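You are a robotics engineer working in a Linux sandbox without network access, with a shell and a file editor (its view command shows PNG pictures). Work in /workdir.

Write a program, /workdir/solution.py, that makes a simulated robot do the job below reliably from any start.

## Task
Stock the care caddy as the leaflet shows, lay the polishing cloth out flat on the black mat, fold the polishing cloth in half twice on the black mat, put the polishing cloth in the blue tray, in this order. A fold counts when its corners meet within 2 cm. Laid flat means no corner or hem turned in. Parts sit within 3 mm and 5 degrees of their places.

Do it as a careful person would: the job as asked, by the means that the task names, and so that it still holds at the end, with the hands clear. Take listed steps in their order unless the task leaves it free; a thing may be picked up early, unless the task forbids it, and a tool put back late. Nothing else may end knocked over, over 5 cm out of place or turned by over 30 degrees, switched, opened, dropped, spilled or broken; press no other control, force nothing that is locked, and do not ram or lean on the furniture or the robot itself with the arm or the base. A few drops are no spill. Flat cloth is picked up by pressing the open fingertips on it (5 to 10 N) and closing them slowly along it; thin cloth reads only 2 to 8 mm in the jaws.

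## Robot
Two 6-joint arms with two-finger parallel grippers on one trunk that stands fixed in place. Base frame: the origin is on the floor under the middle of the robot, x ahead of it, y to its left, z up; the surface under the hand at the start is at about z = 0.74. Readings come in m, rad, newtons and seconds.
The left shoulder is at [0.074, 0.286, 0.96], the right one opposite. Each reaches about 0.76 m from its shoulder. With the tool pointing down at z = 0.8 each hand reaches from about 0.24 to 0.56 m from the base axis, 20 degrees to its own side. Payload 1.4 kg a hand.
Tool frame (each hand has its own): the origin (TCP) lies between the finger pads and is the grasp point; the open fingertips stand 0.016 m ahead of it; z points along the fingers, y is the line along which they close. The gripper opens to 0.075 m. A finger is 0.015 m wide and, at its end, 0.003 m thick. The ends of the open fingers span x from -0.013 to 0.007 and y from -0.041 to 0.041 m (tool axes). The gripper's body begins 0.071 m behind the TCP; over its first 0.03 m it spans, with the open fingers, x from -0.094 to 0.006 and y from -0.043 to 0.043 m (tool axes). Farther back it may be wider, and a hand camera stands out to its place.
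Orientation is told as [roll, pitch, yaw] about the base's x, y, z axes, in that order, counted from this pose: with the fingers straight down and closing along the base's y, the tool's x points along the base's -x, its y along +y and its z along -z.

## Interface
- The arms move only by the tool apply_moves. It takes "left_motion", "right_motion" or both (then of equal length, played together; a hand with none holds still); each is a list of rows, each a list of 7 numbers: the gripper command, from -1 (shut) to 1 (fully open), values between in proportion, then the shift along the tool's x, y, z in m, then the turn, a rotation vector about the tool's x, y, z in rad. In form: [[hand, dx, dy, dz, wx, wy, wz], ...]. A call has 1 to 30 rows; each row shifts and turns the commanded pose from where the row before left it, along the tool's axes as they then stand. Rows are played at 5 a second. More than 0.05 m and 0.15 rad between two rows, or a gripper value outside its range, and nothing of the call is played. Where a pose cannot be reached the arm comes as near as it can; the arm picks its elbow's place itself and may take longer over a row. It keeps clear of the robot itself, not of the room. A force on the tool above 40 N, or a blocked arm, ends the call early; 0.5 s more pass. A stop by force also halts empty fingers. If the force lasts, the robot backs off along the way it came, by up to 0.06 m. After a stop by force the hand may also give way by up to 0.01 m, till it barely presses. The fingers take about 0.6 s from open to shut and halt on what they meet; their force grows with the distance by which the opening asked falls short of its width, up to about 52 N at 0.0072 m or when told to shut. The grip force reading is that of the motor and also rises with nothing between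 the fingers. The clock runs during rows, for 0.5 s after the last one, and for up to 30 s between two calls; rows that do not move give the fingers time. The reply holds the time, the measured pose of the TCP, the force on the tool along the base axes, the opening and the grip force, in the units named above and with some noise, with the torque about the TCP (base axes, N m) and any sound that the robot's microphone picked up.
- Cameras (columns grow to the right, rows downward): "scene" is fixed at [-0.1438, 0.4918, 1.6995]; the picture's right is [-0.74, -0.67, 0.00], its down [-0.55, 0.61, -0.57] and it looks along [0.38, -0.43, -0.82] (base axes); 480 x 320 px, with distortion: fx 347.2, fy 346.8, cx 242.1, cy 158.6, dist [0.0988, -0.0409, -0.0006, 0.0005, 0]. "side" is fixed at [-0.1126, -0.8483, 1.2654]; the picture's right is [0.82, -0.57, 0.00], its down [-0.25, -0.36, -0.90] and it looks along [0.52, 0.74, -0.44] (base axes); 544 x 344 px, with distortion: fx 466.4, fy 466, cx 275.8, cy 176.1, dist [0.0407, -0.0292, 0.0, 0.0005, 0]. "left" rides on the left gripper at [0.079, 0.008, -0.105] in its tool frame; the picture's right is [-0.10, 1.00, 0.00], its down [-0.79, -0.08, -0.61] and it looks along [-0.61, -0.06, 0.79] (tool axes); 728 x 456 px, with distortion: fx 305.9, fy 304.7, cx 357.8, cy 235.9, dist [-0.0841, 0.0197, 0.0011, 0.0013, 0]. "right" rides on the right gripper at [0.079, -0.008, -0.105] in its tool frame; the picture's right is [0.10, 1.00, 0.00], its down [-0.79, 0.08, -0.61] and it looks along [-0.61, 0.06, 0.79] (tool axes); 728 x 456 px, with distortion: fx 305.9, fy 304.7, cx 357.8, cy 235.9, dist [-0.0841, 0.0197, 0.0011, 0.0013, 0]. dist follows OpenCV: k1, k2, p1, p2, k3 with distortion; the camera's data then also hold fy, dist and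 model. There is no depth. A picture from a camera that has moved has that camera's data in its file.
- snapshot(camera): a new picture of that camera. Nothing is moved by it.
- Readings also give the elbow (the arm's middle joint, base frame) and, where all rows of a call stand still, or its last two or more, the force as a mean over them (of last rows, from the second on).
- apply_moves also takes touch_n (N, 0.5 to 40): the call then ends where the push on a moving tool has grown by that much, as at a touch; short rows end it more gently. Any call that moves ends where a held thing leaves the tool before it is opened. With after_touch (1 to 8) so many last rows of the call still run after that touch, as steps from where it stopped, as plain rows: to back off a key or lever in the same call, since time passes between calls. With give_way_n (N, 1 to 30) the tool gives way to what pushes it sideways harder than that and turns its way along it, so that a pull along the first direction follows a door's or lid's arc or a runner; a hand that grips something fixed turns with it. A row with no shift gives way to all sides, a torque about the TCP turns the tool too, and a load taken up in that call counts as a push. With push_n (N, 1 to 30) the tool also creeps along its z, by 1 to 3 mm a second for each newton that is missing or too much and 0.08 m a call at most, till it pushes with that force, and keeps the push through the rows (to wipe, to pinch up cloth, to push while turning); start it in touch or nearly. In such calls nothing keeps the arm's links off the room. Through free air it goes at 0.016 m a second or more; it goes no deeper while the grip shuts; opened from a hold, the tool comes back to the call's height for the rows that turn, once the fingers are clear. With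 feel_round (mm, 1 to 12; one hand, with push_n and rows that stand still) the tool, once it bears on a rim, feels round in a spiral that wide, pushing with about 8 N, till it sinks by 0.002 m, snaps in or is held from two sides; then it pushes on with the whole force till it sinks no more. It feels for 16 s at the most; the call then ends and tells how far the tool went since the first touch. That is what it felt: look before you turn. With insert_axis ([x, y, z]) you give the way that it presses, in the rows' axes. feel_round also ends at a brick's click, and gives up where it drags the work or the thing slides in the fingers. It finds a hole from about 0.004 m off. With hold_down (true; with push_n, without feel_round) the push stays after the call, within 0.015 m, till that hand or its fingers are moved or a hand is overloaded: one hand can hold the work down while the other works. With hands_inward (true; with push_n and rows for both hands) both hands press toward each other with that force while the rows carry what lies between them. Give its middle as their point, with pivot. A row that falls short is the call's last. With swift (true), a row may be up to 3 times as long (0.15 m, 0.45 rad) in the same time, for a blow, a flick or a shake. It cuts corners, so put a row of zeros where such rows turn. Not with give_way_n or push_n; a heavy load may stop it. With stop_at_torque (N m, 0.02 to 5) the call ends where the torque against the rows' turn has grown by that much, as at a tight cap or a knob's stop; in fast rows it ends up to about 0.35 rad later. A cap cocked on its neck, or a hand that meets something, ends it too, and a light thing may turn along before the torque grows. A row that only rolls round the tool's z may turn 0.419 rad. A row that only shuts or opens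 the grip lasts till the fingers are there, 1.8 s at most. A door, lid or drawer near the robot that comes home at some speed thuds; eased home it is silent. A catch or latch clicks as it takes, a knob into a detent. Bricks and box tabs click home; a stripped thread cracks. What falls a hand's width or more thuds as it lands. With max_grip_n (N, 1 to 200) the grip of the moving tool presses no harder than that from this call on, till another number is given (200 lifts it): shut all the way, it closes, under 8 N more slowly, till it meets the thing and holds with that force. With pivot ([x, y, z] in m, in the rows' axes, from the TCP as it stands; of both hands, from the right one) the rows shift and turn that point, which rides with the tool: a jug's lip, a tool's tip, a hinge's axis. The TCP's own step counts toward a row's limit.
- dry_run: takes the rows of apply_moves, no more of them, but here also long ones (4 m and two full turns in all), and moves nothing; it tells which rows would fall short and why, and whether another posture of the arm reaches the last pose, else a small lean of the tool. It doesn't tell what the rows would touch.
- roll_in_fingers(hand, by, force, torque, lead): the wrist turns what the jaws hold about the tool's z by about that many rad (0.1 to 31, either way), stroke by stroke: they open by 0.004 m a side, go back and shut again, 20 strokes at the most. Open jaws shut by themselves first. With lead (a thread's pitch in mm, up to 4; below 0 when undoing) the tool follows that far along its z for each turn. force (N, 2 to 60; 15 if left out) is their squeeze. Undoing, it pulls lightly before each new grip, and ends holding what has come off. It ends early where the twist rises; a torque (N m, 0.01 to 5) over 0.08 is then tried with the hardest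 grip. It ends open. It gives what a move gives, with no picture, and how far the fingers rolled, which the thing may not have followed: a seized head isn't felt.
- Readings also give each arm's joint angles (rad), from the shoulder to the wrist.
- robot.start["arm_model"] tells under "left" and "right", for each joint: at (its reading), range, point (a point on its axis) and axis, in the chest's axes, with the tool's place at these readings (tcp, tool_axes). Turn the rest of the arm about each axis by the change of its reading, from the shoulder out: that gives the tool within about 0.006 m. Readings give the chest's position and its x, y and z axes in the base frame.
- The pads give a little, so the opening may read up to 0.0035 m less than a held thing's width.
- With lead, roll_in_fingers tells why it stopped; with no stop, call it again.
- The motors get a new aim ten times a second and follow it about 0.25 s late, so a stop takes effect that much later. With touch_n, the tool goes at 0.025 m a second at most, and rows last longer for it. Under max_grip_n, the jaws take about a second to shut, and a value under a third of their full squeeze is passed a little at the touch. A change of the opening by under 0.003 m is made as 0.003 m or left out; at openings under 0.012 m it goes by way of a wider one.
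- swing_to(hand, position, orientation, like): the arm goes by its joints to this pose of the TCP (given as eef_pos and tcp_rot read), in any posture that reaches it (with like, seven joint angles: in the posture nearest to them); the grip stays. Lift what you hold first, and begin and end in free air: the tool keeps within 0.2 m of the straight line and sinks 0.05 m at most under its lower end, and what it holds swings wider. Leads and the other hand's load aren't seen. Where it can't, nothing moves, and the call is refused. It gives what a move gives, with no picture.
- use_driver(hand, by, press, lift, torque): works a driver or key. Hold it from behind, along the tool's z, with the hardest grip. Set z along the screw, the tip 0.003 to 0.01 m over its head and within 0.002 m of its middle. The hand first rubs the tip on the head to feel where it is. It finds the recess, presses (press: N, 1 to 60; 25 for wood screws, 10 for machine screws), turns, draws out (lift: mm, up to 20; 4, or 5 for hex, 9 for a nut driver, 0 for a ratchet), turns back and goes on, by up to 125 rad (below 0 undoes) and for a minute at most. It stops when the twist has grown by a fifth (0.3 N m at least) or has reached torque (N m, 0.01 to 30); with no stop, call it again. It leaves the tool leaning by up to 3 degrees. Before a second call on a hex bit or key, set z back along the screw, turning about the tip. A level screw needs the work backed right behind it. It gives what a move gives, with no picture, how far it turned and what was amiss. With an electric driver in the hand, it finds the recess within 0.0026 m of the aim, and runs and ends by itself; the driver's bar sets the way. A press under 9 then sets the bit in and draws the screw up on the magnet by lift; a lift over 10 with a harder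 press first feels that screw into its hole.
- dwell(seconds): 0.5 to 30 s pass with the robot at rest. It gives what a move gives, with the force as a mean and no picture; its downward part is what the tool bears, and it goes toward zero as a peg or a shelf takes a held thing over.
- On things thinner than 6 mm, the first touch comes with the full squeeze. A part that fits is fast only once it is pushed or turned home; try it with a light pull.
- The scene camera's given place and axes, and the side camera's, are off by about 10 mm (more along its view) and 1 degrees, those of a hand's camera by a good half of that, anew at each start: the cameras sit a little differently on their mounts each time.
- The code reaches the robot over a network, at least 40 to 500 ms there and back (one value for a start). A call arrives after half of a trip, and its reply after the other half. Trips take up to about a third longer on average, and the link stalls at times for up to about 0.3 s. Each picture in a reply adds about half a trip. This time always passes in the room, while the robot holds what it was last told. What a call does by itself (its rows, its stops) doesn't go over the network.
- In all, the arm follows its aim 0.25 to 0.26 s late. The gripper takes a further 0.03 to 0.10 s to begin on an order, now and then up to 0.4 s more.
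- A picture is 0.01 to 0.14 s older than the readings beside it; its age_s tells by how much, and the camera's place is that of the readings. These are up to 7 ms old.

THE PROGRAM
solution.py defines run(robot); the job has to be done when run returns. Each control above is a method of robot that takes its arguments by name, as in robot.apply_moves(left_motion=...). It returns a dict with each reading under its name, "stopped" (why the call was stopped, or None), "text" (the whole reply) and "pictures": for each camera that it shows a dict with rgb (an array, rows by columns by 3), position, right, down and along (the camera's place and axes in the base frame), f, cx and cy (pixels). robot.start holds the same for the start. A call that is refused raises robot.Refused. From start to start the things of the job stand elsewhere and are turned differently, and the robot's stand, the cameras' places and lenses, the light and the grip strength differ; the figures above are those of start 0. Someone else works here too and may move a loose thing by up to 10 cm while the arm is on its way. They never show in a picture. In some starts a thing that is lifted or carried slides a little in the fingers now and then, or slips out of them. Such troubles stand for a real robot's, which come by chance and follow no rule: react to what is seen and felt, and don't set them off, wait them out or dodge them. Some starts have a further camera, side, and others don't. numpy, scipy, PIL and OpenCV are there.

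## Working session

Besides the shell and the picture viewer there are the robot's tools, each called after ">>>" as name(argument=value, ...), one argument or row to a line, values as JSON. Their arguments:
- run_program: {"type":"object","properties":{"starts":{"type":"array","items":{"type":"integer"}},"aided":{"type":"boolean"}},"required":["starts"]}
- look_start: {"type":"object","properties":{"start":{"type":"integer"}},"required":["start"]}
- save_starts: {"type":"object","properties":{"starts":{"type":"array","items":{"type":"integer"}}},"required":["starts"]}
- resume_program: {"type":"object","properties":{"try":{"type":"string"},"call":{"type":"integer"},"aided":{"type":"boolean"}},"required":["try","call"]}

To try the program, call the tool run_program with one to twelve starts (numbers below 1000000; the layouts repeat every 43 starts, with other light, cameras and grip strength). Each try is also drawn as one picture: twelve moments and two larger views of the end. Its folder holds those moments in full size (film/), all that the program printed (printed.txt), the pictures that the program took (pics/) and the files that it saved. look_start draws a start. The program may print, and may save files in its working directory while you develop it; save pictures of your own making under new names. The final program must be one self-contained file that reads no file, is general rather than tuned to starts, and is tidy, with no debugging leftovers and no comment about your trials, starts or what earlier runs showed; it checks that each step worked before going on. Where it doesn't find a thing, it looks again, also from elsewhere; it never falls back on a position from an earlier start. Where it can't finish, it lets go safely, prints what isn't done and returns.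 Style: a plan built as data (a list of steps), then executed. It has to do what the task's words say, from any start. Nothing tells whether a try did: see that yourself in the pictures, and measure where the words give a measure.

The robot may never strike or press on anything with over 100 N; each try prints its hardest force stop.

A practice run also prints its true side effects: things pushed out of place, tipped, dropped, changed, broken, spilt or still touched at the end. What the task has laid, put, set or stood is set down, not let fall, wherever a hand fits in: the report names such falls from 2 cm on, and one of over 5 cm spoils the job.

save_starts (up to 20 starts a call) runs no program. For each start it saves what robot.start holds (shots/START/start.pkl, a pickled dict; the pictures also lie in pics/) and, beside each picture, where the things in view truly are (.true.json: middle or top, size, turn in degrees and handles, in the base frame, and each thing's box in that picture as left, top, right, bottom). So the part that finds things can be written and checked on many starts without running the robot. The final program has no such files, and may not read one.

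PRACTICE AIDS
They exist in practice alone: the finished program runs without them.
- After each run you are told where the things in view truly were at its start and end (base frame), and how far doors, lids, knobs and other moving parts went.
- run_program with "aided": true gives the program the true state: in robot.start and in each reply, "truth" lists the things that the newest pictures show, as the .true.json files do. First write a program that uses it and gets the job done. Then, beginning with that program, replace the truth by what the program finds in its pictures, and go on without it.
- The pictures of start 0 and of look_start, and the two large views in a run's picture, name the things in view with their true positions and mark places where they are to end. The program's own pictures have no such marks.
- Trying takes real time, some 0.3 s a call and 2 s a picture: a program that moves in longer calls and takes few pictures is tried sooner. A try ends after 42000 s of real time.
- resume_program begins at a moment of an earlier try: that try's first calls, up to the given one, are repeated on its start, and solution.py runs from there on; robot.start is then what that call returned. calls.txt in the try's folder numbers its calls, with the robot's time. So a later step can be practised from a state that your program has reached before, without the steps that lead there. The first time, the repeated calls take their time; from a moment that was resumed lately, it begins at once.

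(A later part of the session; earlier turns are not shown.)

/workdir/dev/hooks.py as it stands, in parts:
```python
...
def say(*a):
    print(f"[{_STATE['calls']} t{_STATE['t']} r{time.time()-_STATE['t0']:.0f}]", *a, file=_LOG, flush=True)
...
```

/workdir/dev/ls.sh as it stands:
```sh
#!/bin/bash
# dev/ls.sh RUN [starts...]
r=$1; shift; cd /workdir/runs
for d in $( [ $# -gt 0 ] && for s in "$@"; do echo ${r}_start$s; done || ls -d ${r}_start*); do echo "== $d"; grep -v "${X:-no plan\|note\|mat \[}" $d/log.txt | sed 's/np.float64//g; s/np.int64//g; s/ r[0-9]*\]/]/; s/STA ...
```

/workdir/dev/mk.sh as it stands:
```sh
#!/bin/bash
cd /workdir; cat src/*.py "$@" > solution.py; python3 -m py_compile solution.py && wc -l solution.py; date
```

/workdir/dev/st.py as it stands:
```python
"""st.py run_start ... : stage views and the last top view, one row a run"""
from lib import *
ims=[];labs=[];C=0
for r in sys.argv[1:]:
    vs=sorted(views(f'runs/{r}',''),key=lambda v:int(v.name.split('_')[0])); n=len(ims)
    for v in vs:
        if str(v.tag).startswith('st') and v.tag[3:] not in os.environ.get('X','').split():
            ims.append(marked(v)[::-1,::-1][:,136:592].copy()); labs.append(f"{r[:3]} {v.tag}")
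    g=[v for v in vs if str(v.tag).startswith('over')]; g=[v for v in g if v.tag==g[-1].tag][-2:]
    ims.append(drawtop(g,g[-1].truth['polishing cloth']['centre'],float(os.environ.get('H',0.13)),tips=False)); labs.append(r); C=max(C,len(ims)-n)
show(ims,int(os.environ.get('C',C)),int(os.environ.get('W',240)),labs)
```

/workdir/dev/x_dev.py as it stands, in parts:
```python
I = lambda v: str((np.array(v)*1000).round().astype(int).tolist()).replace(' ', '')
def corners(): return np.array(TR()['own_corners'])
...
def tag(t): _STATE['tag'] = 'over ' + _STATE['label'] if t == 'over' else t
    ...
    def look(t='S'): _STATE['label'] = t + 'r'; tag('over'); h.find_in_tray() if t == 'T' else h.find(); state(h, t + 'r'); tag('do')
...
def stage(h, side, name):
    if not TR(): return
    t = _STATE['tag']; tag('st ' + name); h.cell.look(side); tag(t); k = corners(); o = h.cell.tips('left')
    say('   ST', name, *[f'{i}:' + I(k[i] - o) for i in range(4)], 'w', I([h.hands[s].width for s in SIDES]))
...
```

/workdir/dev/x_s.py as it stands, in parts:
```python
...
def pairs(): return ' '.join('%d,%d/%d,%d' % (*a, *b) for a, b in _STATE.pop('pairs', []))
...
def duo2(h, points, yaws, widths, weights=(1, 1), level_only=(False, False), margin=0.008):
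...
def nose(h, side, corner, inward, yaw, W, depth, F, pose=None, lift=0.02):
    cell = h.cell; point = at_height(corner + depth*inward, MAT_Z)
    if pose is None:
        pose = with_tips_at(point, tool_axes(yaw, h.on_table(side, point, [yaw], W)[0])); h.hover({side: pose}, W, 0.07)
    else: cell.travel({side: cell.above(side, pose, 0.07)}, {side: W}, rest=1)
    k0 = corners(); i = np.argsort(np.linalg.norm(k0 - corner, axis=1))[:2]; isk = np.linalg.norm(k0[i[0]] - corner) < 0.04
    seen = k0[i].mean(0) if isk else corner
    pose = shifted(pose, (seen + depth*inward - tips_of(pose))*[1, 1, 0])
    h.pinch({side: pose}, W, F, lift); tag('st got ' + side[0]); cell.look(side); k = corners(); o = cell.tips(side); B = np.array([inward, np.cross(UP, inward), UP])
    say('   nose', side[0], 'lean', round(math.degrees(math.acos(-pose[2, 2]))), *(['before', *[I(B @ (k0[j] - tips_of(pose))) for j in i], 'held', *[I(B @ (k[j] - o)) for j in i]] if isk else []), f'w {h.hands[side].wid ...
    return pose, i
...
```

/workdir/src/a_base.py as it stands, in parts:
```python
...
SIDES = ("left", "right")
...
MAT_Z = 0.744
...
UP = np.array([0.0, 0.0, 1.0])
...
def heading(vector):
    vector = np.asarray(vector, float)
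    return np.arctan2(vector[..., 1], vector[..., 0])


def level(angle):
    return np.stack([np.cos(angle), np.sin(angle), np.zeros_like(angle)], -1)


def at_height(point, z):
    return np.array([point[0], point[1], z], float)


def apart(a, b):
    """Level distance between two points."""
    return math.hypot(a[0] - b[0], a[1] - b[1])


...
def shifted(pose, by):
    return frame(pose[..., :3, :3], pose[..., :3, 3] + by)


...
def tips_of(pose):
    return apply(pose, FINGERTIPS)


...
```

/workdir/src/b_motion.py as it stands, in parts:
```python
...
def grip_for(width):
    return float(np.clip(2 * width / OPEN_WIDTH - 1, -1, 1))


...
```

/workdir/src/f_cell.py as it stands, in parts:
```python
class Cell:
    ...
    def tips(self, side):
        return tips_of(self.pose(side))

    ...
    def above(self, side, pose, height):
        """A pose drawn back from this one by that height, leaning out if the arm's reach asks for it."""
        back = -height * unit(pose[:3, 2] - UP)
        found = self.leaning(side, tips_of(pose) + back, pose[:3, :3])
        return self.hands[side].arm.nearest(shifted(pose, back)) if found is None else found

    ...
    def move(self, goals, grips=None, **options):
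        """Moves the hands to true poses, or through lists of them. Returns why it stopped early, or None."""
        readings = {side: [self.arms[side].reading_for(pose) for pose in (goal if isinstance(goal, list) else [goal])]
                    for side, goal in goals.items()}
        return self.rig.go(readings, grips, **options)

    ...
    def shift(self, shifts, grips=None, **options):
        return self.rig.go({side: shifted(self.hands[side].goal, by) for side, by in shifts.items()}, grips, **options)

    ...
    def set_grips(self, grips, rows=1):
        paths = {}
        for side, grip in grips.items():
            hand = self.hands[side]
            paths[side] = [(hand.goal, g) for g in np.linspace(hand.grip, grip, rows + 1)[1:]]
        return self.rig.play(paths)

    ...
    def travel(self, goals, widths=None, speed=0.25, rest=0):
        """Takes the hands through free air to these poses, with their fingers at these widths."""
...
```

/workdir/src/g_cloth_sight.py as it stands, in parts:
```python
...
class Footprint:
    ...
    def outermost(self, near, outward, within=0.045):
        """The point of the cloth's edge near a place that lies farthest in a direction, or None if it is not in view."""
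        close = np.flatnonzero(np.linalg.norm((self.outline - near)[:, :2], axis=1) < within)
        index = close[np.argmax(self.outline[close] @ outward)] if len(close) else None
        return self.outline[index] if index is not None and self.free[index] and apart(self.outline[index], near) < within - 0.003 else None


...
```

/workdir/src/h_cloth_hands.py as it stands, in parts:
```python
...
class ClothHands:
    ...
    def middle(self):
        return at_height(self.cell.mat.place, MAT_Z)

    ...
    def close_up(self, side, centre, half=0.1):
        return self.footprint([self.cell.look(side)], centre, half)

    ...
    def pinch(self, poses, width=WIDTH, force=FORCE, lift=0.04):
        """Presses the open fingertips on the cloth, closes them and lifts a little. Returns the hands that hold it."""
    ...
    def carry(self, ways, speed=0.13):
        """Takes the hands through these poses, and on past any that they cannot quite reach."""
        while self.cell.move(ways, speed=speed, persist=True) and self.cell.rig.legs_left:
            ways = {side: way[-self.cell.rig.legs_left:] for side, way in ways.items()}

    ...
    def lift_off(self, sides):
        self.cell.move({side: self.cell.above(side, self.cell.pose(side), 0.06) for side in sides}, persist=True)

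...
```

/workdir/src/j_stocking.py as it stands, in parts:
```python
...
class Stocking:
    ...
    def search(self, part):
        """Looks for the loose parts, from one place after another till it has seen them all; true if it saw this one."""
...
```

View /workdir/view/a.png

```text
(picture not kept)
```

```bash
cd /workdir && sed -n 3,14p runs/111_start10/calls.log | sed 's/l tips.*| r/r/' | cut -c1-110; cat >> dev/x_s.py <<'EOF'
def second(h, side, pose, corner, inward, W, depth, F):
    cell = h.cell; cell.travel({side: cell.above(side, pose, 0.06)}, {side: W}, rest=1); tag('st over ' + side[0])
    tip = h.close_up(side, corner).outermost(corner, -inward, 0.06); say('   tip', None if tip is None else I(tip - corner))
    if tip is not None: pose = shifted(pose, (tip + (depth - 0.003)*inward - tips_of(pose))*[1, 1, 0])
    h.pinch({side: pose}, W, F, 0.02); say(f'   second w {h.hands[side].width*1000:.1f}'); return pose
def s2(h, e=-1, W=55, depth=20, F=7.0, yn=45, high=105, over=0, op=30, Wn=50, turn=(90, 60), two=True, wipe=0, tilt=0):
    cell, quad = h.cell, h.quad; R = math.radians; W /= 1000; depth /= 1000; Wn /= 1000
    A, B = ('left', 'right') if e < 0 else ('right', 'left'); a, b = (1, 0) if e < 0 else (2, 3); out = e*level(quad.yaw + math.pi/2); ahead = level(quad.yaw)
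    pl, top = nose(h, A, quad.corners[a], quad.inwards[a], heading(-quad.inwards[a]), W, depth, F, lift=0.012)
    yaws = {A: heading(-quad.inwards[a]), B: quad.yaw - e*R(yn)}; near = at_height(quad.corners[b] + depth*quad.inwards[b], MAT_Z); far = tips_of(pl)
    both = duo2(h, {A: far + 0.018*UP, B: near}, yaws, {A: 0.005, B: Wn}, level_only=(e > 0, e < 0), margin=0.012); say('  ', pairs())
    cell.move({A: both[A]}, speed=0.08, persist=True)
    near = tips_of(second(h, B, both[B], quad.corners[b], quad.inwards[b], Wn, depth, F))
    span = apart(far, near); bottom = [j for j in range(4) if j not in top]; turns = {A: -e*R(turn[0]), B: e*R(turn[1])}
    def target():
        k = corners(); return at_height(k[bottom].mean(0) + depth*quad.inwards[3 - a] - over/1000*out, MAT_Z)
    def at(s, z, share):
        p = far + s*(target() - far) + z/1000*UP
        return duo2(h, {A: p, B: p - span*ahead}, {k: v + share*turns[k] for k, v in yaws.items()}, dict.fromkeys(SIDES, 0.005), margin=0.012)
    def go(ps): h.carry({s: [p[s] for p in ps] for s in SIDES}); say('  ', pairs())
    go([at(0.12, 50, 0.1), at(0.3, 0.85*high, 0.3), at(0.5, high, 0.5)]); stage(h, B, 'top')
    go([at(0.7, 0.85*high, 0.75), at(0.88, 55, 1)]); stage(h, B, 'back')
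    go([at(0.97, 28, 1), at(1, 14, 1)]); stage(h, B, 'placed')
    cell.set_grips(dict.fromkeys(SIDES, grip_for(op/1000)), 4)
    if wipe: cell.shift({s: -wipe/1000*out for s in SIDES}, speed=0.06)
    h.lift_off(SIDES)
EOF
cat >> dev/resume.txt <<'EOF'
113 107_start10 106 look('F');s2(h,1);look('G')
114 104_start31 171 look('F');s2(h,-1);look('G')
EOF
dev/mk.sh dev/hooks.py dev/x_dev.py dev/x_s.py; ls runs | tail -3
```

```text
111 170.6 go r tips [407,30,8] aim [-2,4,61] F [-3.1,-2.3,0.7] w 61.9 tilt 4 |
112 171.4 trim r tips [416,41,15] aim [-10,-15,-15] F [-0.6,-2.1,0.2] w 61.9 tilt 2 |
113 172.2 trim r tips [402,24,4] aim [11,18,9] F [0.8,2.4,1.4] w 61.9 tilt 2 |
114 173.1 trim r tips [418,42,17] aim [-15,-18,-11] F [-1.5,-1.5,0.4] w 61.9 tilt 2 |
115 174.3 go r tips [408,34,4] aim [-1,0,3] F [-1.8,-3.4,10.5] w 61.9 tilt 5 |
116 175.3 go r tips [401,27,-5] aim [4,5,-1] F [-3.9,-4.2,2.9] w 61.9 tilt 4 |
117 176.4 go r tips [412,37,3] aim [-1,-1,7] F [-2.6,-2.7,5.7] w 61.9 tilt -1 |
118 179.0 pinch r tips [408,39,3] aim [-2,-8,-17] F [-4.2,-3.8,9.3] w 2.7 tilt 8 |
119 180.2 go r tips [410,34,15] aim [-3,-2,-29] F [1.7,2.5,-0.5] w 2.7 tilt 5 |
121 182.2 go r tips [417,35,25] aim [-12,5,-1] F [-3.2,-1.6,-0.2] w 2.5 tilt 476 |
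122 186.1 go r tips [419,36,27] aim [-8,-4,-4] F [-1.5,-1.7,0.3] w 2.5 tilt 474 |
123 187.7 go r tips [419,36,27] aim [-8,-4,-4] F [-3.3,-2.1,0.4] w 2.5 tilt 473 |
2949 solution.py
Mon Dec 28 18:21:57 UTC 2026
110_start10
111_start10
112_start31
```

>>> resume_program(
  try="107_start10",
  call=106,
  aided=true,
)

```text
start 10: the program ran to its end; ended at 229 s after 37 calls; force stops 0; side effects: none; picture: runs/113_start10/film.png
truly, at the start (base frame, m): floor oil bottle middle [0.415, -0.574, 0.79], turned 154.0 degrees; beeswax jar middle [0.33, -0.544, 0.76], turned 46.0 degrees; felt buffer middle [0.315, -0.364, 0.764], turned -82.0 degrees; light stain pot middle [0.391, -0.47, 0.763], turned 41.0 degrees; dark stain pot middle [0.294, -0.432, 0.763], turned -51.0 degrees; polishing cloth middle [0.607, 0.242, 0.761], its own corners [[0.564, 0.253, 0.741], [0.574, 0.16, 0.741], [0.548, 0.187, 0.785], [0.707, 0.316, 0.741]], 24% lying open; black mat top [0.453, -0.12, 0.744], turned -90.0 degrees; tray top [0.402, 0.21, 0.744], turned -79.0 degrees; blue tray middle [0.402, 0.21, 0.75], turned -79.0 degrees; yellow lead middle [0.331, -0.76, 0.743]; yellow plug middle [0.43, -0.73, 0.747], turned -90.0 degrees; care caddy middle [0.523, -0.445, 0.753], turned -90.0 degrees; yellow plug middle [0.43, -0.79, 0.747], turned -90.0 degrees
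truly, at the end (base frame, m): floor oil bottle middle [0.415, -0.574, 0.79], turned 154.0 degrees; beeswax jar middle [0.33, -0.544, 0.76], turned 46.0 degrees; felt buffer middle [0.315, -0.364, 0.764], turned -82.0 degrees; light stain pot middle [0.391, -0.47, 0.763], turned 41.0 degrees; dark stain pot middle [0.294, -0.432, 0.763], turned -51.0 degrees; polishing cloth middle [0.359, -0.185, 0.753], its own corners [[0.426, -0.228, 0.762], [0.408, -0.237, 0.747], [0.405, -0.235, 0.745], [0.399, -0.208, 0.758]], 23% lying open; black mat top [0.453, -0.12, 0.744], turned -90.0 degrees; tray top [0.402, 0.21, 0.744], turned -79.0 degrees; blue tray middle [0.402, 0.21, 0.75], turned -79.0 degrees; care caddy middle [0.523, -0.445, 0.753], turned -90.0 degrees
```

>>> resume_program(
  try="104_start31",
  call=171,
  aided=true,
)

```text
start 31: the program ran to its end; ended at 360 s after 35 calls; force stops 0; side effects: none; picture: runs/114_start31/film.png
truly, at the start (base frame, m): floor oil bottle middle [0.402, -0.193, 0.79], turned 108.0 degrees; beeswax jar middle [0.538, -0.387, 0.76], turned -135.0 degrees; felt buffer middle [0.457, -0.274, 0.764], turned -87.0 degrees; light stain pot middle [0.346, -0.372, 0.763], turned 152.0 degrees; dark stain pot middle [0.325, -0.162, 0.763], turned -75.0 degrees; polishing cloth middle [0.611, 0.411, 0.758], its own corners [[0.573, 0.403, 0.741], [0.624, 0.319, 0.741], [0.551, 0.38, 0.741], [0.675, 0.527, 0.744]], 23% lying open; black mat top [0.503, 0.08, 0.744], turned -90.0 degrees; tray top [0.447, 0.4, 0.744], turned -96.0 degrees; yellow lead middle [0.381, -0.56, 0.743]; yellow plug middle [0.48, -0.53, 0.747], turned -90.0 degrees; yellow plug middle [0.48, -0.59, 0.747], turned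 -90.0 degrees; blue tray middle [0.447, 0.4, 0.75], turned -96.0 degrees; red plug middle [0.48, -0.674, 0.747], turned -90.0 degrees; gypsum cube middle [0.573, -0.598, 0.775], turned -90.0 degrees; care caddy middle [0.573, -0.245, 0.753], turned -90.0 degrees; cement cube middle [0.573, -0.676, 0.775], turned -90.0 degrees
truly, at the end (base frame, m): floor oil bottle middle [0.402, -0.193, 0.79], turned 108.0 degrees; beeswax jar middle [0.538, -0.387, 0.76], turned -135.0 degrees; felt buffer middle [0.457, -0.274, 0.764], turned -87.0 degrees; light stain pot middle [0.346, -0.372, 0.763], turned 152.0 degrees; dark stain pot middle [0.325, -0.162, 0.763], turned -75.0 degrees; polishing cloth middle [0.382, 0.145, 0.754], its own corners [[0.425, 0.206, 0.746], [0.428, 0.204, 0.745], [0.421, 0.166, 0.756], [0.422, 0.17, 0.773]], 22% lying open; black mat top [0.503, 0.08, 0.744], turned -90.0 degrees; tray top [0.446, 0.406, 0.744], turned -96.0 degrees; blue tray middle [0.446, 0.406, 0.75], turned -96.0 degrees; care caddy middle [0.573, -0.245, 0.753], turned -90.0 degrees; leaflet middle [0.792, -0.157, 0.873], turned -99.0 degrees
```

```bash
cd /workdir && dev/ls.sh 113; dev/ls.sh 114; ./py dev/st.py 113_start10 114_start31
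```

```text
== 113_start10
[109] Fr open 0.5 area 0.0422 sides [144,286,144,297] fill 0.981 dent 2 yaw 1 box [145,296] mat 1 MEET {21:3,30:5}
[120]    nose r lean 8 before [-19,-1,1] [-21,1,6] held [-14,4,-5] [-18,4,2] w 2.4
[120]    20,0/25,80
[123]    tip [32,-4,0]
[132]    second w 3.2
[133]    40,0/20,100 35,320/35,100 35,300/35,100
[134]    ST top 0:[101,3,-8] 1:[97,-133,-104] 2:[94,-134,-105] 3:[97,7,-12] w [3,2]
[135]    35,280/40,140 35,280/40,160
[136]    ST back 0:[97,1,-9] 1:[100,-40,-57] 2:[97,-40,-58] 3:[94,6,-11] w [3,2]
[137]    40,240/35,160 35,240/40,160
[138]    ST placed 0:[95,3,-12] 1:[99,-10,-19] 2:[96,-9,-21] 3:[92,8,-15] w [3,2]
[143] Gr open 0.23 area 0.0175 sides [132,123,163,115] fill 0.877 dent 18 yaw -12 box [158,126] mat 1 at [[17,-1,9],[-2,-10,-6],[-4,-8,-8],[-10,19,5]] MEET {10:25,20:27,21:4,30:33,31:32,32:30}
[143] END
== 114_start31
[174] Fr open 0.51 area 0.0417 sides [144,288,142,289] fill 0.974 dent 2 yaw 2 box [146,294] mat 0 MEET {10:3,32:2}
[183]    nose l lean 16 before [-20,1,1] [-20,-1,3] held [-13,-22,-8] [-18,-10,-5] w 2.6
[183]    20,320/35,0
[186]    tip [37,-4,0]
[195]    second w 3.1
[196]    25,300/40,0 35,280/30,20 35,280/35,40
[197]    ST top 0:[-1,134,-96] 1:[0,134,-97] 2:[16,5,-19] 3:[21,4,-9] w [2,3]
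[198]    35,220/35,80 45,200/20,100
[199]    ST back 0:[11,44,-49] 1:[12,42,-51] 2:[-2,12,-20] 3:[9,9,-20] w [2,3]
[200]    35,200/35,80 35,200/35,80
[201]    ST placed 0:[18,24,-18] 1:[20,22,-19] 2:[-5,2,-14] 3:[10,8,-17] w [2,3]
[206] Gr open 0.22 area 0.0166 sides [154,115,133,116] fill 0.878 dent 19 yaw 14 box [152,125] mat 0 at [[1,19,-9],[4,17,-10],[-3,-20,1],[-2,-16,18]] MEET {10:3,20:41,21:40,30:45,31:44,32:17}
[206] END
```

View /workdir/view/a.png

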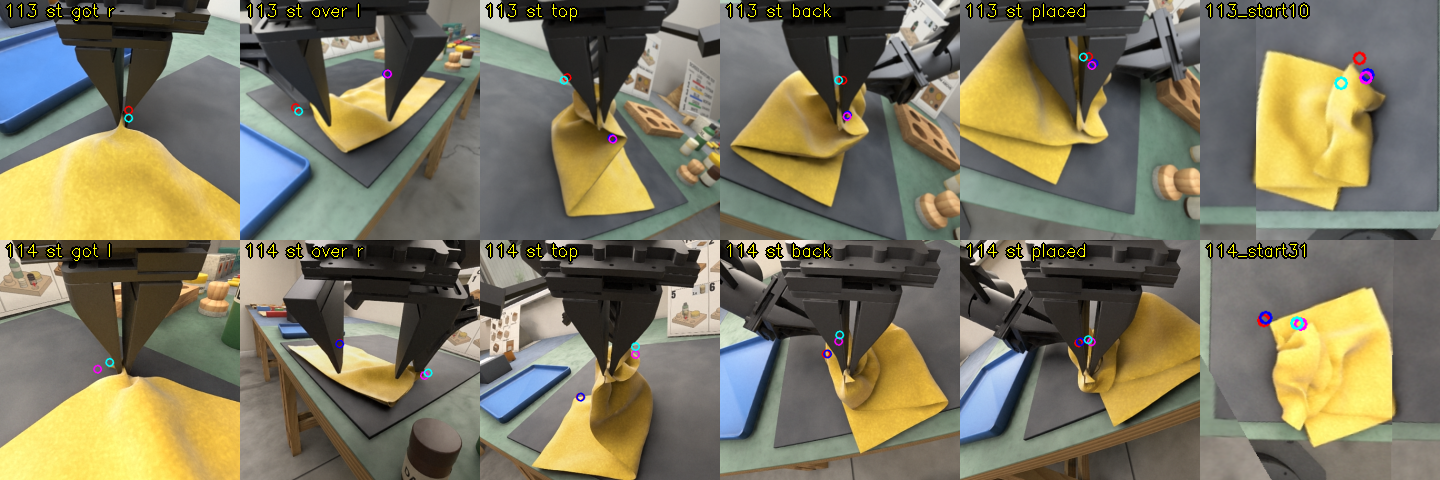

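```bash
cd /workdir && cat >> dev/x_s.py <<'EOF'
P1 = [(5, 255), (20, 235), (60, 200), (150, 135), (190, 125)]
P2 = [(3, 255), (10, 240), (60, 232), (110, 190), (190, 125)]
P3 = [(0, 250), (15, 225), (60, 180), (125, 130)]
def s3(h, e=-1, W=55, depth=20, F=7.0, yn=45, lays=(P1,), over=0, op=30, Wn=55, span=112, fold='near', lift=290, first=True):
    cell, quad = h.cell, h.quad; R = math.radians; W /= 1000; depth /= 1000; Wn /= 1000; half = span/2000
    A, B = ('left', 'right') if e < 0 else ('right', 'left'); a, b = (1, 0) if e < 0 else (2, 3); out = np.array([0, e, 0.0])
    k = corners(); order = np.argsort(-(k @ out)); top, bottom = order[:2], order[2:]
    pl, _ = nose(h, A, quad.corners[a], quad.inwards[a], heading(-quad.inwards[a]), W, depth, F, lift=0.008)
    yaws = {A: heading(-quad.inwards[a]), B: quad.yaw - e*R(yn)}; near = at_height(quad.corners[b] + depth*quad.inwards[b] + 0.015*level(quad.yaw), MAT_Z); far = tips_of(pl)
    both = duo2(h, {A: far + 0.016*UP, B: near}, yaws, {A: 0.005, B: Wn}, level_only=(e > 0, e < 0), margin=0.012); say('  ', pairs())
    cell.move({A: both[A]}, speed=0.08, persist=True)
    near = tips_of(second(h, B, both[B], quad.corners[b], quad.inwards[b], Wn, depth, F))
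    mid = (far + near)/2; yaw = quad.yaw
    def at(p, y=0.0): return duo2(h, {A: p + half*level(y), B: p - half*level(y)}, {s: v + y - yaw for s, v in yaws.items()}, dict.fromkeys(SIDES, 0.005), margin=0.012)
    def go(ps): h.carry({s: [p[s] for p in ps] for s in SIDES}); pairs()
    def off(y, z): return -y/1000*out + z/1000*UP
    def sep(t, look=True):
        if look: tag('st ' + t); cell.look(B)
        else: cell.look(A)
        k = corners(); say('   ', t, 'bottom', I((k[bottom[0]] - k[bottom[1]])*[1, e, 1]), 'top', I((k[top[0]] - k[top[1]])*[1, e, 1]), 'bottom-A', I((k[bottom].mean(0) - cell.tips(A))*[1, e, 1]), 'top-A', I((k[top].mean(0) - cell.tips(A))*[1, e, 1]), 'span', I(apart(cell.tips(A), cell.tips(B))))
    yh = e*np.clip(0.1, e*h.middle[1] + 0.05, e*h.middle[1] + 0.17); top0 = np.array([max(mid[0], h.middle[0] - 0.08), yh, MAT_Z])
    go([at(mid + s*(top0 - mid) + z*UP, yaw*(1 - s)) for s, z in ((0.1, 0.035), (0.3, 0.08), (0.7, 0.18))])
    for n, lay in enumerate(lays):
        go([at(top0 + off(40*(n > 0), 230)), at(top0 + off(0, lift))]); sep('hang', n == 0)
        go([at(top0 + off(y, z)) for y, z in lay]); sep('half')
    def target():
        k = corners(); return at_height(k[bottom].mean(0) - (k[top].mean(0) - cell.tips(A)) - half*level(0) + over/1000*out, MAT_Z)
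    go([at(target() + off(y, z)) for y, z in ((125, 125), (85, 95), (45, 58))]); sep('back', False)
    go([at(target() + off(y, z)) for y, z in ((15, 28), (0, 14))]); sep('placed')
    cell.set_grips(dict.fromkeys(SIDES, grip_for(op/1000)), 4); h.lift_off(SIDES)
EOF
sed -i "s/tag('st got ' + side\[0\]); cell.look(side); //" dev/x_s.py; sed -i 's/k = corners(); o = cell.tips(side); B = np.array/cell.look(side); k = corners(); o = cell.tips(side); B = np.array/' dev/x_s.py
cat >> dev/resume.txt <<'EOF'
115 107_start10 106 look('F');s3(h,1,lays=(P1,P2,P3));look('G')
116 104_start31 171 look('F');s3(h,-1,lays=(P1,P2,P3));look('G')
EOF
dev/mk.sh dev/hooks.py dev/x_dev.py dev/x_s.py
```

```text
2979 solution.py
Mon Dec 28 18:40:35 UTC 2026
```

>>> resume_program(
  try="107_start10",
  call=106,
  aided=true,
)

```text
start 10: the program ran to its end; ended at 242 s after 47 calls; force stops 0; side effects: none; picture: runs/115_start10/film.png
truly, at the start (base frame, m): floor oil bottle middle [0.415, -0.574, 0.79], turned 154.0 degrees; beeswax jar middle [0.33, -0.544, 0.76], turned 46.0 degrees; felt buffer middle [0.315, -0.364, 0.764], turned -82.0 degrees; light stain pot middle [0.391, -0.47, 0.763], turned 41.0 degrees; dark stain pot middle [0.294, -0.432, 0.763], turned -51.0 degrees; polishing cloth middle [0.607, 0.242, 0.761], its own corners [[0.564, 0.253, 0.741], [0.574, 0.16, 0.741], [0.548, 0.187, 0.785], [0.707, 0.316, 0.741]], 24% lying open; black mat top [0.453, -0.12, 0.744], turned -90.0 degrees; tray top [0.402, 0.21, 0.744], turned -79.0 degrees; blue tray middle [0.402, 0.21, 0.75], turned -79.0 degrees; yellow lead middle [0.331, -0.76, 0.743]; yellow plug middle [0.43, -0.73, 0.747], turned -90.0 degrees; care caddy middle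 [0.523, -0.445, 0.753], turned -90.0 degrees; yellow plug middle [0.43, -0.79, 0.747], turned -90.0 degrees
truly, at the end (base frame, m): floor oil bottle middle [0.415, -0.574, 0.79], turned 154.0 degrees; beeswax jar middle [0.33, -0.544, 0.76], turned 46.0 degrees; felt buffer middle [0.315, -0.364, 0.764], turned -82.0 degrees; light stain pot middle [0.391, -0.47, 0.763], turned 41.0 degrees; dark stain pot middle [0.294, -0.432, 0.763], turned -51.0 degrees; polishing cloth middle [0.351, -0.009, 0.751], its own corners [[0.422, 0.051, 0.761], [0.43, 0.038, 0.747], [0.398, 0.077, 0.746], [0.418, 0.048, 0.753]], 27% lying open; black mat top [0.453, -0.12, 0.744], turned -90.0 degrees; tray top [0.402, 0.21, 0.744], turned -79.0 degrees; blue tray middle [0.402, 0.21, 0.75], turned -79.0 degrees; care caddy middle [0.523, -0.445, 0.753], turned -90.0 degrees
```

>>> resume_program(
  try="104_start31",
  call=171,
  aided=true,
)

```text
start 31: the program ran to its end; ended at 373 s after 45 calls; force stops 0; side effects: none; picture: runs/116_start31/film.png
truly, at the start (base frame, m): floor oil bottle middle [0.402, -0.193, 0.79], turned 108.0 degrees; beeswax jar middle [0.538, -0.387, 0.76], turned -135.0 degrees; felt buffer middle [0.457, -0.274, 0.764], turned -87.0 degrees; light stain pot middle [0.346, -0.372, 0.763], turned 152.0 degrees; dark stain pot middle [0.325, -0.162, 0.763], turned -75.0 degrees; polishing cloth middle [0.611, 0.411, 0.758], its own corners [[0.573, 0.403, 0.741], [0.624, 0.319, 0.741], [0.551, 0.38, 0.741], [0.675, 0.527, 0.744]], 23% lying open; black mat top [0.503, 0.08, 0.744], turned -90.0 degrees; tray top [0.447, 0.4, 0.744], turned -96.0 degrees; yellow lead middle [0.381, -0.56, 0.743]; yellow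 plug middle [0.48, -0.53, 0.747], turned -90.0 degrees; yellow plug middle [0.48, -0.59, 0.747], turned -90.0 degrees; blue tray middle [0.447, 0.4, 0.75], turned -96.0 degrees; red plug middle [0.48, -0.674, 0.747], turned -90.0 degrees; gypsum cube middle [0.573, -0.598, 0.775], turned -90.0 degrees; care caddy middle [0.573, -0.245, 0.753], turned -90.0 degrees; cement cube middle [0.573, -0.676, 0.775], turned -90.0 degrees
truly, at the end (base frame, m): floor oil bottle middle [0.402, -0.193, 0.79], turned 108.0 degrees; beeswax jar middle [0.538, -0.387, 0.76], turned -135.0 degrees; felt buffer middle [0.457, -0.274, 0.764], turned -87.0 degrees; light stain pot middle [0.346, -0.372, 0.763], turned 152.0 degrees; dark stain pot middle [0.325, -0.162, 0.763], turned -75.0 degrees; polishing cloth middle [0.415, -0.01, 0.753], its own corners [[0.487, -0.037, 0.745], [0.477, -0.074, 0.745], [0.463, -0.056, 0.751], [0.452, -0.069, 0.755]], 24% lying open; black mat top [0.503, 0.08, 0.744], turned -90.0 degrees; tray top [0.447, 0.4, 0.744], turned -96.0 degrees; blue tray middle [0.447, 0.4, 0.75], turned -96.0 degrees; care caddy middle [0.573, -0.245, 0.753], turned -90.0 degrees; leaflet middle [0.792, -0.157, 0.873], turned -99.0 degrees
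```

```bash
cd /workdir && dev/ls.sh 115; dev/ls.sh 116; ./py dev/st.py 115_start10 116_start31
```

```text
== 115_start10
[109] Fr open 0.5 area 0.0422 sides [143,286,144,296] fill 0.980 dent 2 yaw 1 box [145,296] mat 1 MEET {21:3,30:5}
[117]    nose r lean 8 before [-19,-1,1] [-21,1,6] held [-13,6,-6] [-15,5,0] w 1.6
[117]    35,0/15,80
[120]    tip [17,-8,0]
[129]    second w 2.9
[132]     hang bottom [16,1,10] top [-2,2,-6] bottom-A [-10,-15,-271] top-A [11,8,-1] span 106
[135]     half bottom [28,-11,-6] top [-3,0,-5] bottom-A [-1,117,-147] top-A [14,9,-2] span 107
[137]     hang bottom [15,2,13] top [-2,2,-5] bottom-A [-1,-8,-271] top-A [12,8,0] span 105
[139]     half bottom [23,-16,1] top [-3,-1,-5] bottom-A [1,158,-135] top-A [15,10,-2] span 105
[141]     hang bottom [13,0,12] top [-2,2,-6] bottom-A [-25,0,-270] top-A [12,8,-1] span 104
[143]     half bottom [29,-10,-5] top [-3,0,-5] bottom-A [-15,104,-135] top-A [12,9,-2] span 108
[146]     back bottom [28,-11,-6] top [-3,-1,-5] bottom-A [7,55,-50] top-A [4,2,-16] span 116
[148]     placed bottom [31,-36,-1] top [-3,-1,-5] bottom-A [6,18,-13] top-A [12,6,-3] span 106
[153] Gr open 0.27 area 0.0221 sides [154,156,135,147] fill 0.888 dent 19 yaw -5 box [153,163] mat 0 at [[5,-2,9],[13,-15,-5],[-19,24,-6],[1,-5,1]] MEET {10:20,20:38,21:50,30:9,31:16,32:35}
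[153] END
== 116_start31
[174] Fr open 0.51 area 0.0418 sides [144,288,143,289] fill 0.978 dent 2 yaw 2 box [146,293] mat 0 MEET {10:3,32:2}
[182]    nose l lean 16 before [-20,1,1] [-20,-1,3] held [-14,-21,-7] [-18,-9,-3] w 2.6
[182]    35,300/25,0
[185]    tip [35,-7,0]
[192]    second w 3.1
[195]     hang bottom [-1,2,-7] top [3,3,-11] bottom-A [-8,-38,-259] top-A [18,8,0] span 85
[197]     half bottom [-15,38,0] top [1,-7,-13] bottom-A [22,101,-129] top-A [16,4,-11] span 93
[199]     hang bottom [-8,6,-7] top [2,4,-13] bottom-A [-4,-18,-257] top-A [18,9,0] span 87
[201]     half bottom [-16,13,-3] top [1,-8,-12] bottom-A [8,145,-130] top-A [16,4,-11] span 95
[203]     hang bottom [-5,12,-8] top [1,5,-13] bottom-A [5,-28,-259] top-A [17,9,0] span 89
[205]     half bottom [-9,39,0] top [1,-7,-13] bottom-A [23,101,-128] top-A [17,5,-10] span 95
[209]     back bottom [-9,37,0] top [1,-6,-13] bottom-A [30,26,-54] top-A [15,5,-10] span 98
[211]     placed bottom [-7,37,0] top [1,-15,-4] bottom-A [28,3,-11] top-A [16,0,-5] span 98
[216] Gr open 0.24 area 0.0187 sides [151,143,143,112] fill 0.872 dent 5 yaw -8 box [154,140] mat 1 at [[17,22,-4],[7,-15,-4],[-7,3,2],[-18,-10,6]] MEET {10:38,20:31,21:23,30:48,31:27,32:17}
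[216] END
```

View /workdir/view/a.png

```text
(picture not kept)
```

```bash
cd /workdir; grep -H "STATE G" runs/0[4-9]*/log.txt runs/10*/log.txt | sed 's/runs\///; s/\/log.txt:\[[^]]*\] STATE//; s/_start/_/' | python3 -c "
import sys,re
for l in sys.stdin:
    m=re.search(r'MEET (\{.*\})',l); d=eval(re.sub(r'(\d\d):',r'\"\1\":',m[1])) if m else {}
    if len(d)==6:
        at=re.search(r'at (\[\[.*?\]\])',l); print(l.split()[0],l.split()[1],'max',max(d.values()),re.search(r'fill \S+',l)[0],re.search(r'box \S+',l)[0],at[1] if at else d)
" | head -70; sed -n '/def second_fold/,/def square_up/p' bak_src_103/l_folding.py
```

```text
064_8 G35 max 30 fill 0.938 box [145,146] {'10': 12, '20': 30, '21': 22, '30': 16, '31': 10, '32': 23}
072_10 Gr max 65 fill 0.876 box [144,148] {'10': 65, '20': 50, '21': 21, '30': 11, '31': 56, '32': 45}
073_9 Gr max 27 fill 0.955 box [154,142] {'10': 14, '20': 17, '21': 3, '30': 24, '31': 26, '32': 27}
083_10 Gr max 100 fill 0.772 box [143,174] {'10': 86, '20': 60, '21': 27, '30': 67, '31': 100, '32': 86}
084_31 Gr max 46 fill 0.894 box [158,159] {'10': 21, '20': 46, '21': 32, '30': 25, '31': 21, '32': 22}
085_9 Gr max 79 fill 0.924 box [144,159] {'10': 39, '20': 74, '21': 35, '30': 16, '31': 44, '32': 79}
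087_31 Gr max 88 fill 0.861 box [162,154] {'10': 23, '20': 68, '21': 88, '30': 64, '31': 84, '32': 4}
090_31 Gr max 26 fill 0.945 box [155,145] {'10': 25, '20': 26, '21': 23, '30': 23, '31': 21, '32': 4}
091_9 Gr max 27 fill 0.876 box [157,155] {'10': 2, '20': 27, '21': 25, '30': 25, '31': 24, '32': 24}
093_9 Gr max 91 fill 0.927 box [145,152] {'10': 50, '20': 69, '21': 24, '30': 32, '31': 69, '32': 91}
095_10 Gr max 44 fill 0.851 box [164,176] {'10': 33, '20': 17, '21': 44, '30': 13, '31': 40, '32': 27}
098_31 Gr max 29 fill 0.961 box [147,148] {'10': 29, '20': 21, '21': 25, '30': 15, '31': 20, '32': 7}
099_9 Gr max 36 fill 0.904 box [156,159] {'10': 23, '20': 21, '21': 25, '30': 32, '31': 36, '32': 17}
100_10 Gr max 82 fill 0.919 box [155,160] {'10': 17, '20': 25, '21': 11, '30': 69, '31': 82, '32': 82}
105_31 Gr max 38 fill 0.917 box [152,150] [[-8,-4,-1],[-21,7,1],[11,-7,1],[17,4,-1]]
106_9 G1 max 32 fill 0.902 box [148,156] [[1,8,15],[16,1,-7],[-2,-15,-3],[-16,7,-4]]
107_10 G1 max 67 fill 0.834 box [151,153] [[28,26,2],[0,-2,1],[-2,-12,-2],[-27,-13,-2]]
108_10 Gr max 37 fill 0.906 box [160,151] [[-18,13,0],[-5,5,2],[12,-7,-1],[11,-12,-2]]
    def second_fold(self, sides, point, ahead, width):
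        """The track on which one of these hands lifts the halved cloth by this point and lays it down doubled."""
        end = np.array([point[0], self.middle[1] + 0.1, MAT_Z])
        stations = [(point + rise * UP, 0.0) for rise in (0.06, 0.11, 0.15)] + [(end + [0, -back, rise], 1.0) for back, rise in self.SECOND_LAYING]
        teams = []
        for side in sides:
            options = [option for option in self.options(side, point, heading(ahead), width) if abs(wrap(option[1] - heading(ahead), math.pi)) < 0.01]
            teams += self.teams({side: [self.track(side, Grasp(point, -np.cross(UP, ahead)), option, stations, -heading(ahead)) for option in options]})
        return self.pick(teams, width)[0]

    def fold_again(self):
        """One hand raises a ridge of both layers across the middle, takes that, and lays the cloth down with the fold to the left."""
        cell, quad = self.cell, self.quad
        depth = quad.size[0] - 0.012
        track = self.second_fold(SIDES, at_height(quad.middle, MAT_Z), level(quad.yaw), 0.05)
        side = track.side
        lookout = shifted(track.poses[0], -0.045 * level(quad.yaw))
        self.hover({side: lookout}, OPEN_WIDTH, 0.12)
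        point, ahead = self.across_strip(side, depth)
        lean = self.on_table(side, point, [heading(ahead)], OPEN_WIDTH)[0]
        if not np.isfinite(lean):
            raise Hindered("the hand cannot get at the fold")
        pose = with_tips_at(point, tool_axes(heading(ahead), lean))
        cell.move({side: cell.above(side, pose, 0.04)})
        if not self.pinch({side: pose}, OPEN_WIDTH):
            raise Hindered("the cloth did not come up in the fingers")
        cell.move({side: raised(pose, 0.02)}, persist=True)
        cell.set_grips({side: grip_for(0.04)}, 3)
        cell.move({side: [cell.above(side, pose, 0.1), cell.above(side, lookout, 0.12)]}, {side: grip_for(0.05)}, rest=1)
        track = self.second_fold([side], *self.across_strip(side, 0.07), 0.05)
        cell.move({side: cell.above(side, track.poses[0], 0.06)})
        if not self.pinch({side: track.poses[0]}, 0.05, 3.0, 0.03):
            raise Hindered("the cloth did not come up in the fingers")
        say('  jaw', self.hands[side].width)
        self.carry({side: track.poses[1:]})
        self.let_go({side: track.inward()}, wipe=0.025)

    def square_up(self, width=0.07):
```

```bash
cd /workdir && for f in runs/0[3-6]*/log.txt; do grep -h "MEET" $f | python3 -c "
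import sys,re
for l in sys.stdin:
    m=re.search(r'MEET.*?(\{.*?\})',l)
    try: d=eval(re.sub(r'(?<![\x27\d])(\d\d):',r'\"\1\":',m[1]))
    except Exception: continue
    if len(d)==6 and max(d.values())<120 and 'STATE S' not in l and re.search(r'fold2|fold 2|G\d|second|end',l): print('$f'[5:-8].replace('_start','_'),max(d.values()),end='; ')
"; done | cut -c1-2500; echo; dev/ls.sh 080; dev/ls.sh 081; dev/ls.sh 082; sed -n 63,88p dev/x_f.py | cut -c1-250
```

```text
030_8 42; 031_8 42; 036_8 29; 037_8 15; 038_8 41; 042_8 24; 043_8 28; 044_8 23; 045_8 11; 046_8 12; 047_8 16; 048_8 9; 064_8 30; 

== 080_start10
[105] Fr open 0.5 area 0.0425 sides [146,290,146,290] fill 0.972 dent 4 yaw -2 box [150,293] mat 1 MEET {21:1,30:17}
[108]    strip [[3,3,0],[1,2,0]] 289
[115]    floor 3 lean 0.0
[119]    ST drag w 3.0 R [-141,-113,-18] [-142,-113,-19] L [-112,119,-2] [-118,122,-16] d [181,182,163,170]
[126]    ST walk w 31.6 R [-77,-125,1] [-77,-124,-1] L [-47,124,17] [-54,128,1] d [147,146,134,139]
[126]    z 2 [0.6 0.5 2.2]
[127]    w 8
[130]    ST tent w 7.9 R [-68,-123,-19] [-71,-123,-20] L [-47,121,-3] [-52,124,-16] d [142,143,130,136]
[132]    ST hang w 7.9 R [-42,-24,-142] [-30,4,-149] L [-24,36,-129] [-48,23,-127] d [150,152,136,138]
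[137]    ST end w 44.9 R [2,-20,5] [16,-6,-3] L [-2,22,-3] [-15,4,2] d [21,17,22,16]
[137] END
== 081_start31
[171] Fr open 0.5 area 0.0421 sides [144,292,144,289] fill 0.984 dent 1 yaw -3 box [146,293] mat 1 MEET {10:7,32:5}
[174]    strip [[-1,-7,0],[5,-2,0]] 294
[182]    floor 6 lean 0.2792526803190927
[186]    ST drag w 7.7 R [-130,-111,-9] [-125,-109,-12] L [-83,147,-18] [-89,143,-18] d [171,166,169,169]
[192]    ST walk w 32.4 R [-74,-122,0] [-70,-120,-3] L [-24,154,-8] [-29,149,-8] d [143,139,156,152]
[192]    z 4 [-0.4  0.  -0.5]
[193]    w 4
[196]    ST tent w 4.1 R [-71,-119,-20] [-67,-116,-23] L [-35,144,-28] [-40,140,-28] d [140,136,151,148]
[198]    ST hang w 4.1 R [-44,-22,-143] [-31,-16,-149] L [-29,6,-152] [-37,7,-143] d [151,153,155,148]
[203]    ST end w 44.9 R [-9,2,7] [1,-4,5] L [8,-7,-4] [0,8,-7] d [11,6,11,11]
[203] END
== 082_start10
[105] Fr open 0.5 area 0.0425 sides [146,290,146,291] fill 0.973 dent 4 yaw -2 box [150,292] mat 1 MEET {21:1,30:17}
[108]    strip [[3,3,0],[2,2,0]] 289
[116]    floor 3 lean 0.0
[120]    ST drag w 6.7 R [-138,-118,-17] [-139,-118,-19] L [-108,122,-1] [-114,125,-15] d [183,184,163,170]
[127]    ST walk w 32.3 R [-45,-130,-1] [-46,-129,-2] L [-24,122,16] [-32,126,0] d [138,137,126,130]
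[127]    z 3 [0.8 0.7 0.1]
[128]    w 8
[135]    ST walk w 32.4 R [-79,-130,1] [-81,-132,-1] L [-60,118,18] [-68,122,1] d [152,154,134,140]
[135]    z 2 [0.9 1.2 1.3]
[136]    w 8
[139]    ST tent w 3.3 R [-74,-110,-21] [-75,-121,-22] L [-59,102,-3] [-65,105,-18] d [134,144,118,125]
[141]    ST hang w 3.3 R [-44,-18,-128] [-38,8,-150] L [-47,27,-118] [-62,-2,-120] d [136,155,130,135]
[146]    ST end w 45.1 R [-8,-8,0] [3,-25,0] L [19,18,0] [-15,14,1] d [11,25,27,21]
[146] END
def fold2(c, h, near, s1=0.012, W1=0.075, lift=0.04, share=0.5, W2=0.05, f2=3, wipe=0.025, sg=1, drag=0.06, bias=0.0035, tilt=0.0):
    o = near[np.argsort(-near[:, 0])]; fold, free = o[:2].mean(0), o[2:].mean(0); along = unit(o[2]-o[3] if o[2, 1] > o[3, 1] else o[3]-o[2]); e = np.cross(UP, along)
    s = 'right' if h.middle[1] < 0.03 else 'left'; O = other_side(s); c.travel({O: c.home(O)})
    def measure(t, p):
        tag(t); f = h.footprint([c.look(s)], p, 0.22); E = strip_ends(f, p, e, along); d = (E - c.tips(s)); k = corners() - c.tips(s); a = c.pose(s)[:3, 1]; b = np.cross(UP, a)
        say(t, 'seen', (d @ a*1000).round().tolist(), (d @ b*1000).round().tolist(), 'true', (k @ a*1000).round(), (k @ b*1000).round(), c.hands[s].width)
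        mid = f.outline[np.abs((f.outline - p) @ along) < 0.03]; return E, mid[np.argmax(mid @ e)]
    def pose_at(p): yaw = heading(-e); return with_tips_at(at_height(p, MAT_Z), tool_axes(yaw, h.on_table(s, at_height(p, MAT_Z), [yaw])[0]))
    p = fold + s1*e
    c.travel({s: c.above(s, pose_at(free - 0.06*e), 0.12)}, {s: W1}, rest=1); E, _ = measure('y hover', p)
    along = unit(E[1, 1] - E[0, 1]); e = np.cross(UP, along); p = p + along*((E[:, 1].mean(0) - p) @ along - sg*bias); pose = pose_at(p)
    c.move({s: c.above(s, pose, 0.04)}); settle(c, {s: pose}, 7); close(c, [s], W1, 8)
    c.move({s: raised(pose, lift)}, speed=0.1, persist=True); c.move({s: raised(pose, lift/2)})
    c.set_grips({s: grip_for(0.04)}, 3); p = p + 0.04*e
    c.move({s: c.above(s, c.pose(s), 0.08)}); c.move({s: c.above(s, pose_at(p), 0.11)}, {s: grip_for(W2)}, rest=1); E, rim = measure('x ridge', p)
    along = unit(E[1, 1] - E[0, 1]); e = np.cross(UP, along)
    p = p + e*((rim - p) @ e - 0.14*(1-share)); p = p + along*((E[:, 1].mean(0) - p) @ along - sg*bias); pose = pose_at(p); yaw = heading(-e)
    settle(c, {s: pose}, f2); close(c, [s], W2, 6); measure('y again', p)
    way = sg*Y; end = at_height([p[0], h.middle[1] + sg*0.10], 0)
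    prof = [(0.135+drag, 0.15), (0.13+drag, 0.105), (0.115+drag, 0.09), (0.07+drag, 0.075), (0.025+drag, 0.045), (drag, 0.025), (0.008, 0.016), (0, 0.008)]
    poses = [c.leaning(s, at_height(p, MAT_Z + z), tool_axes(yaw)) for z in (0.06, 0.11, 0.15)]
    poses += [c.leaning(s, at_height(end - back*way, MAT_Z + z), rot(tilt*min(1, i/5)*np.cross(UP, way)) @ tool_axes(0.0)) for i, (back, z) in enumerate(prof)]
    c.move({s: poses}, speed=0.13); meet('held')
    if tilt: c.set_grips({s: grip_for(0.014)}, 2); c.shift({s: 0.055*way + 0.004*UP}, speed=0.08); c.shift({s: 0.06*UP + 0.01*way})
    else: release(c, [s], way, wipe)
    shot(c, s, 'free')
```

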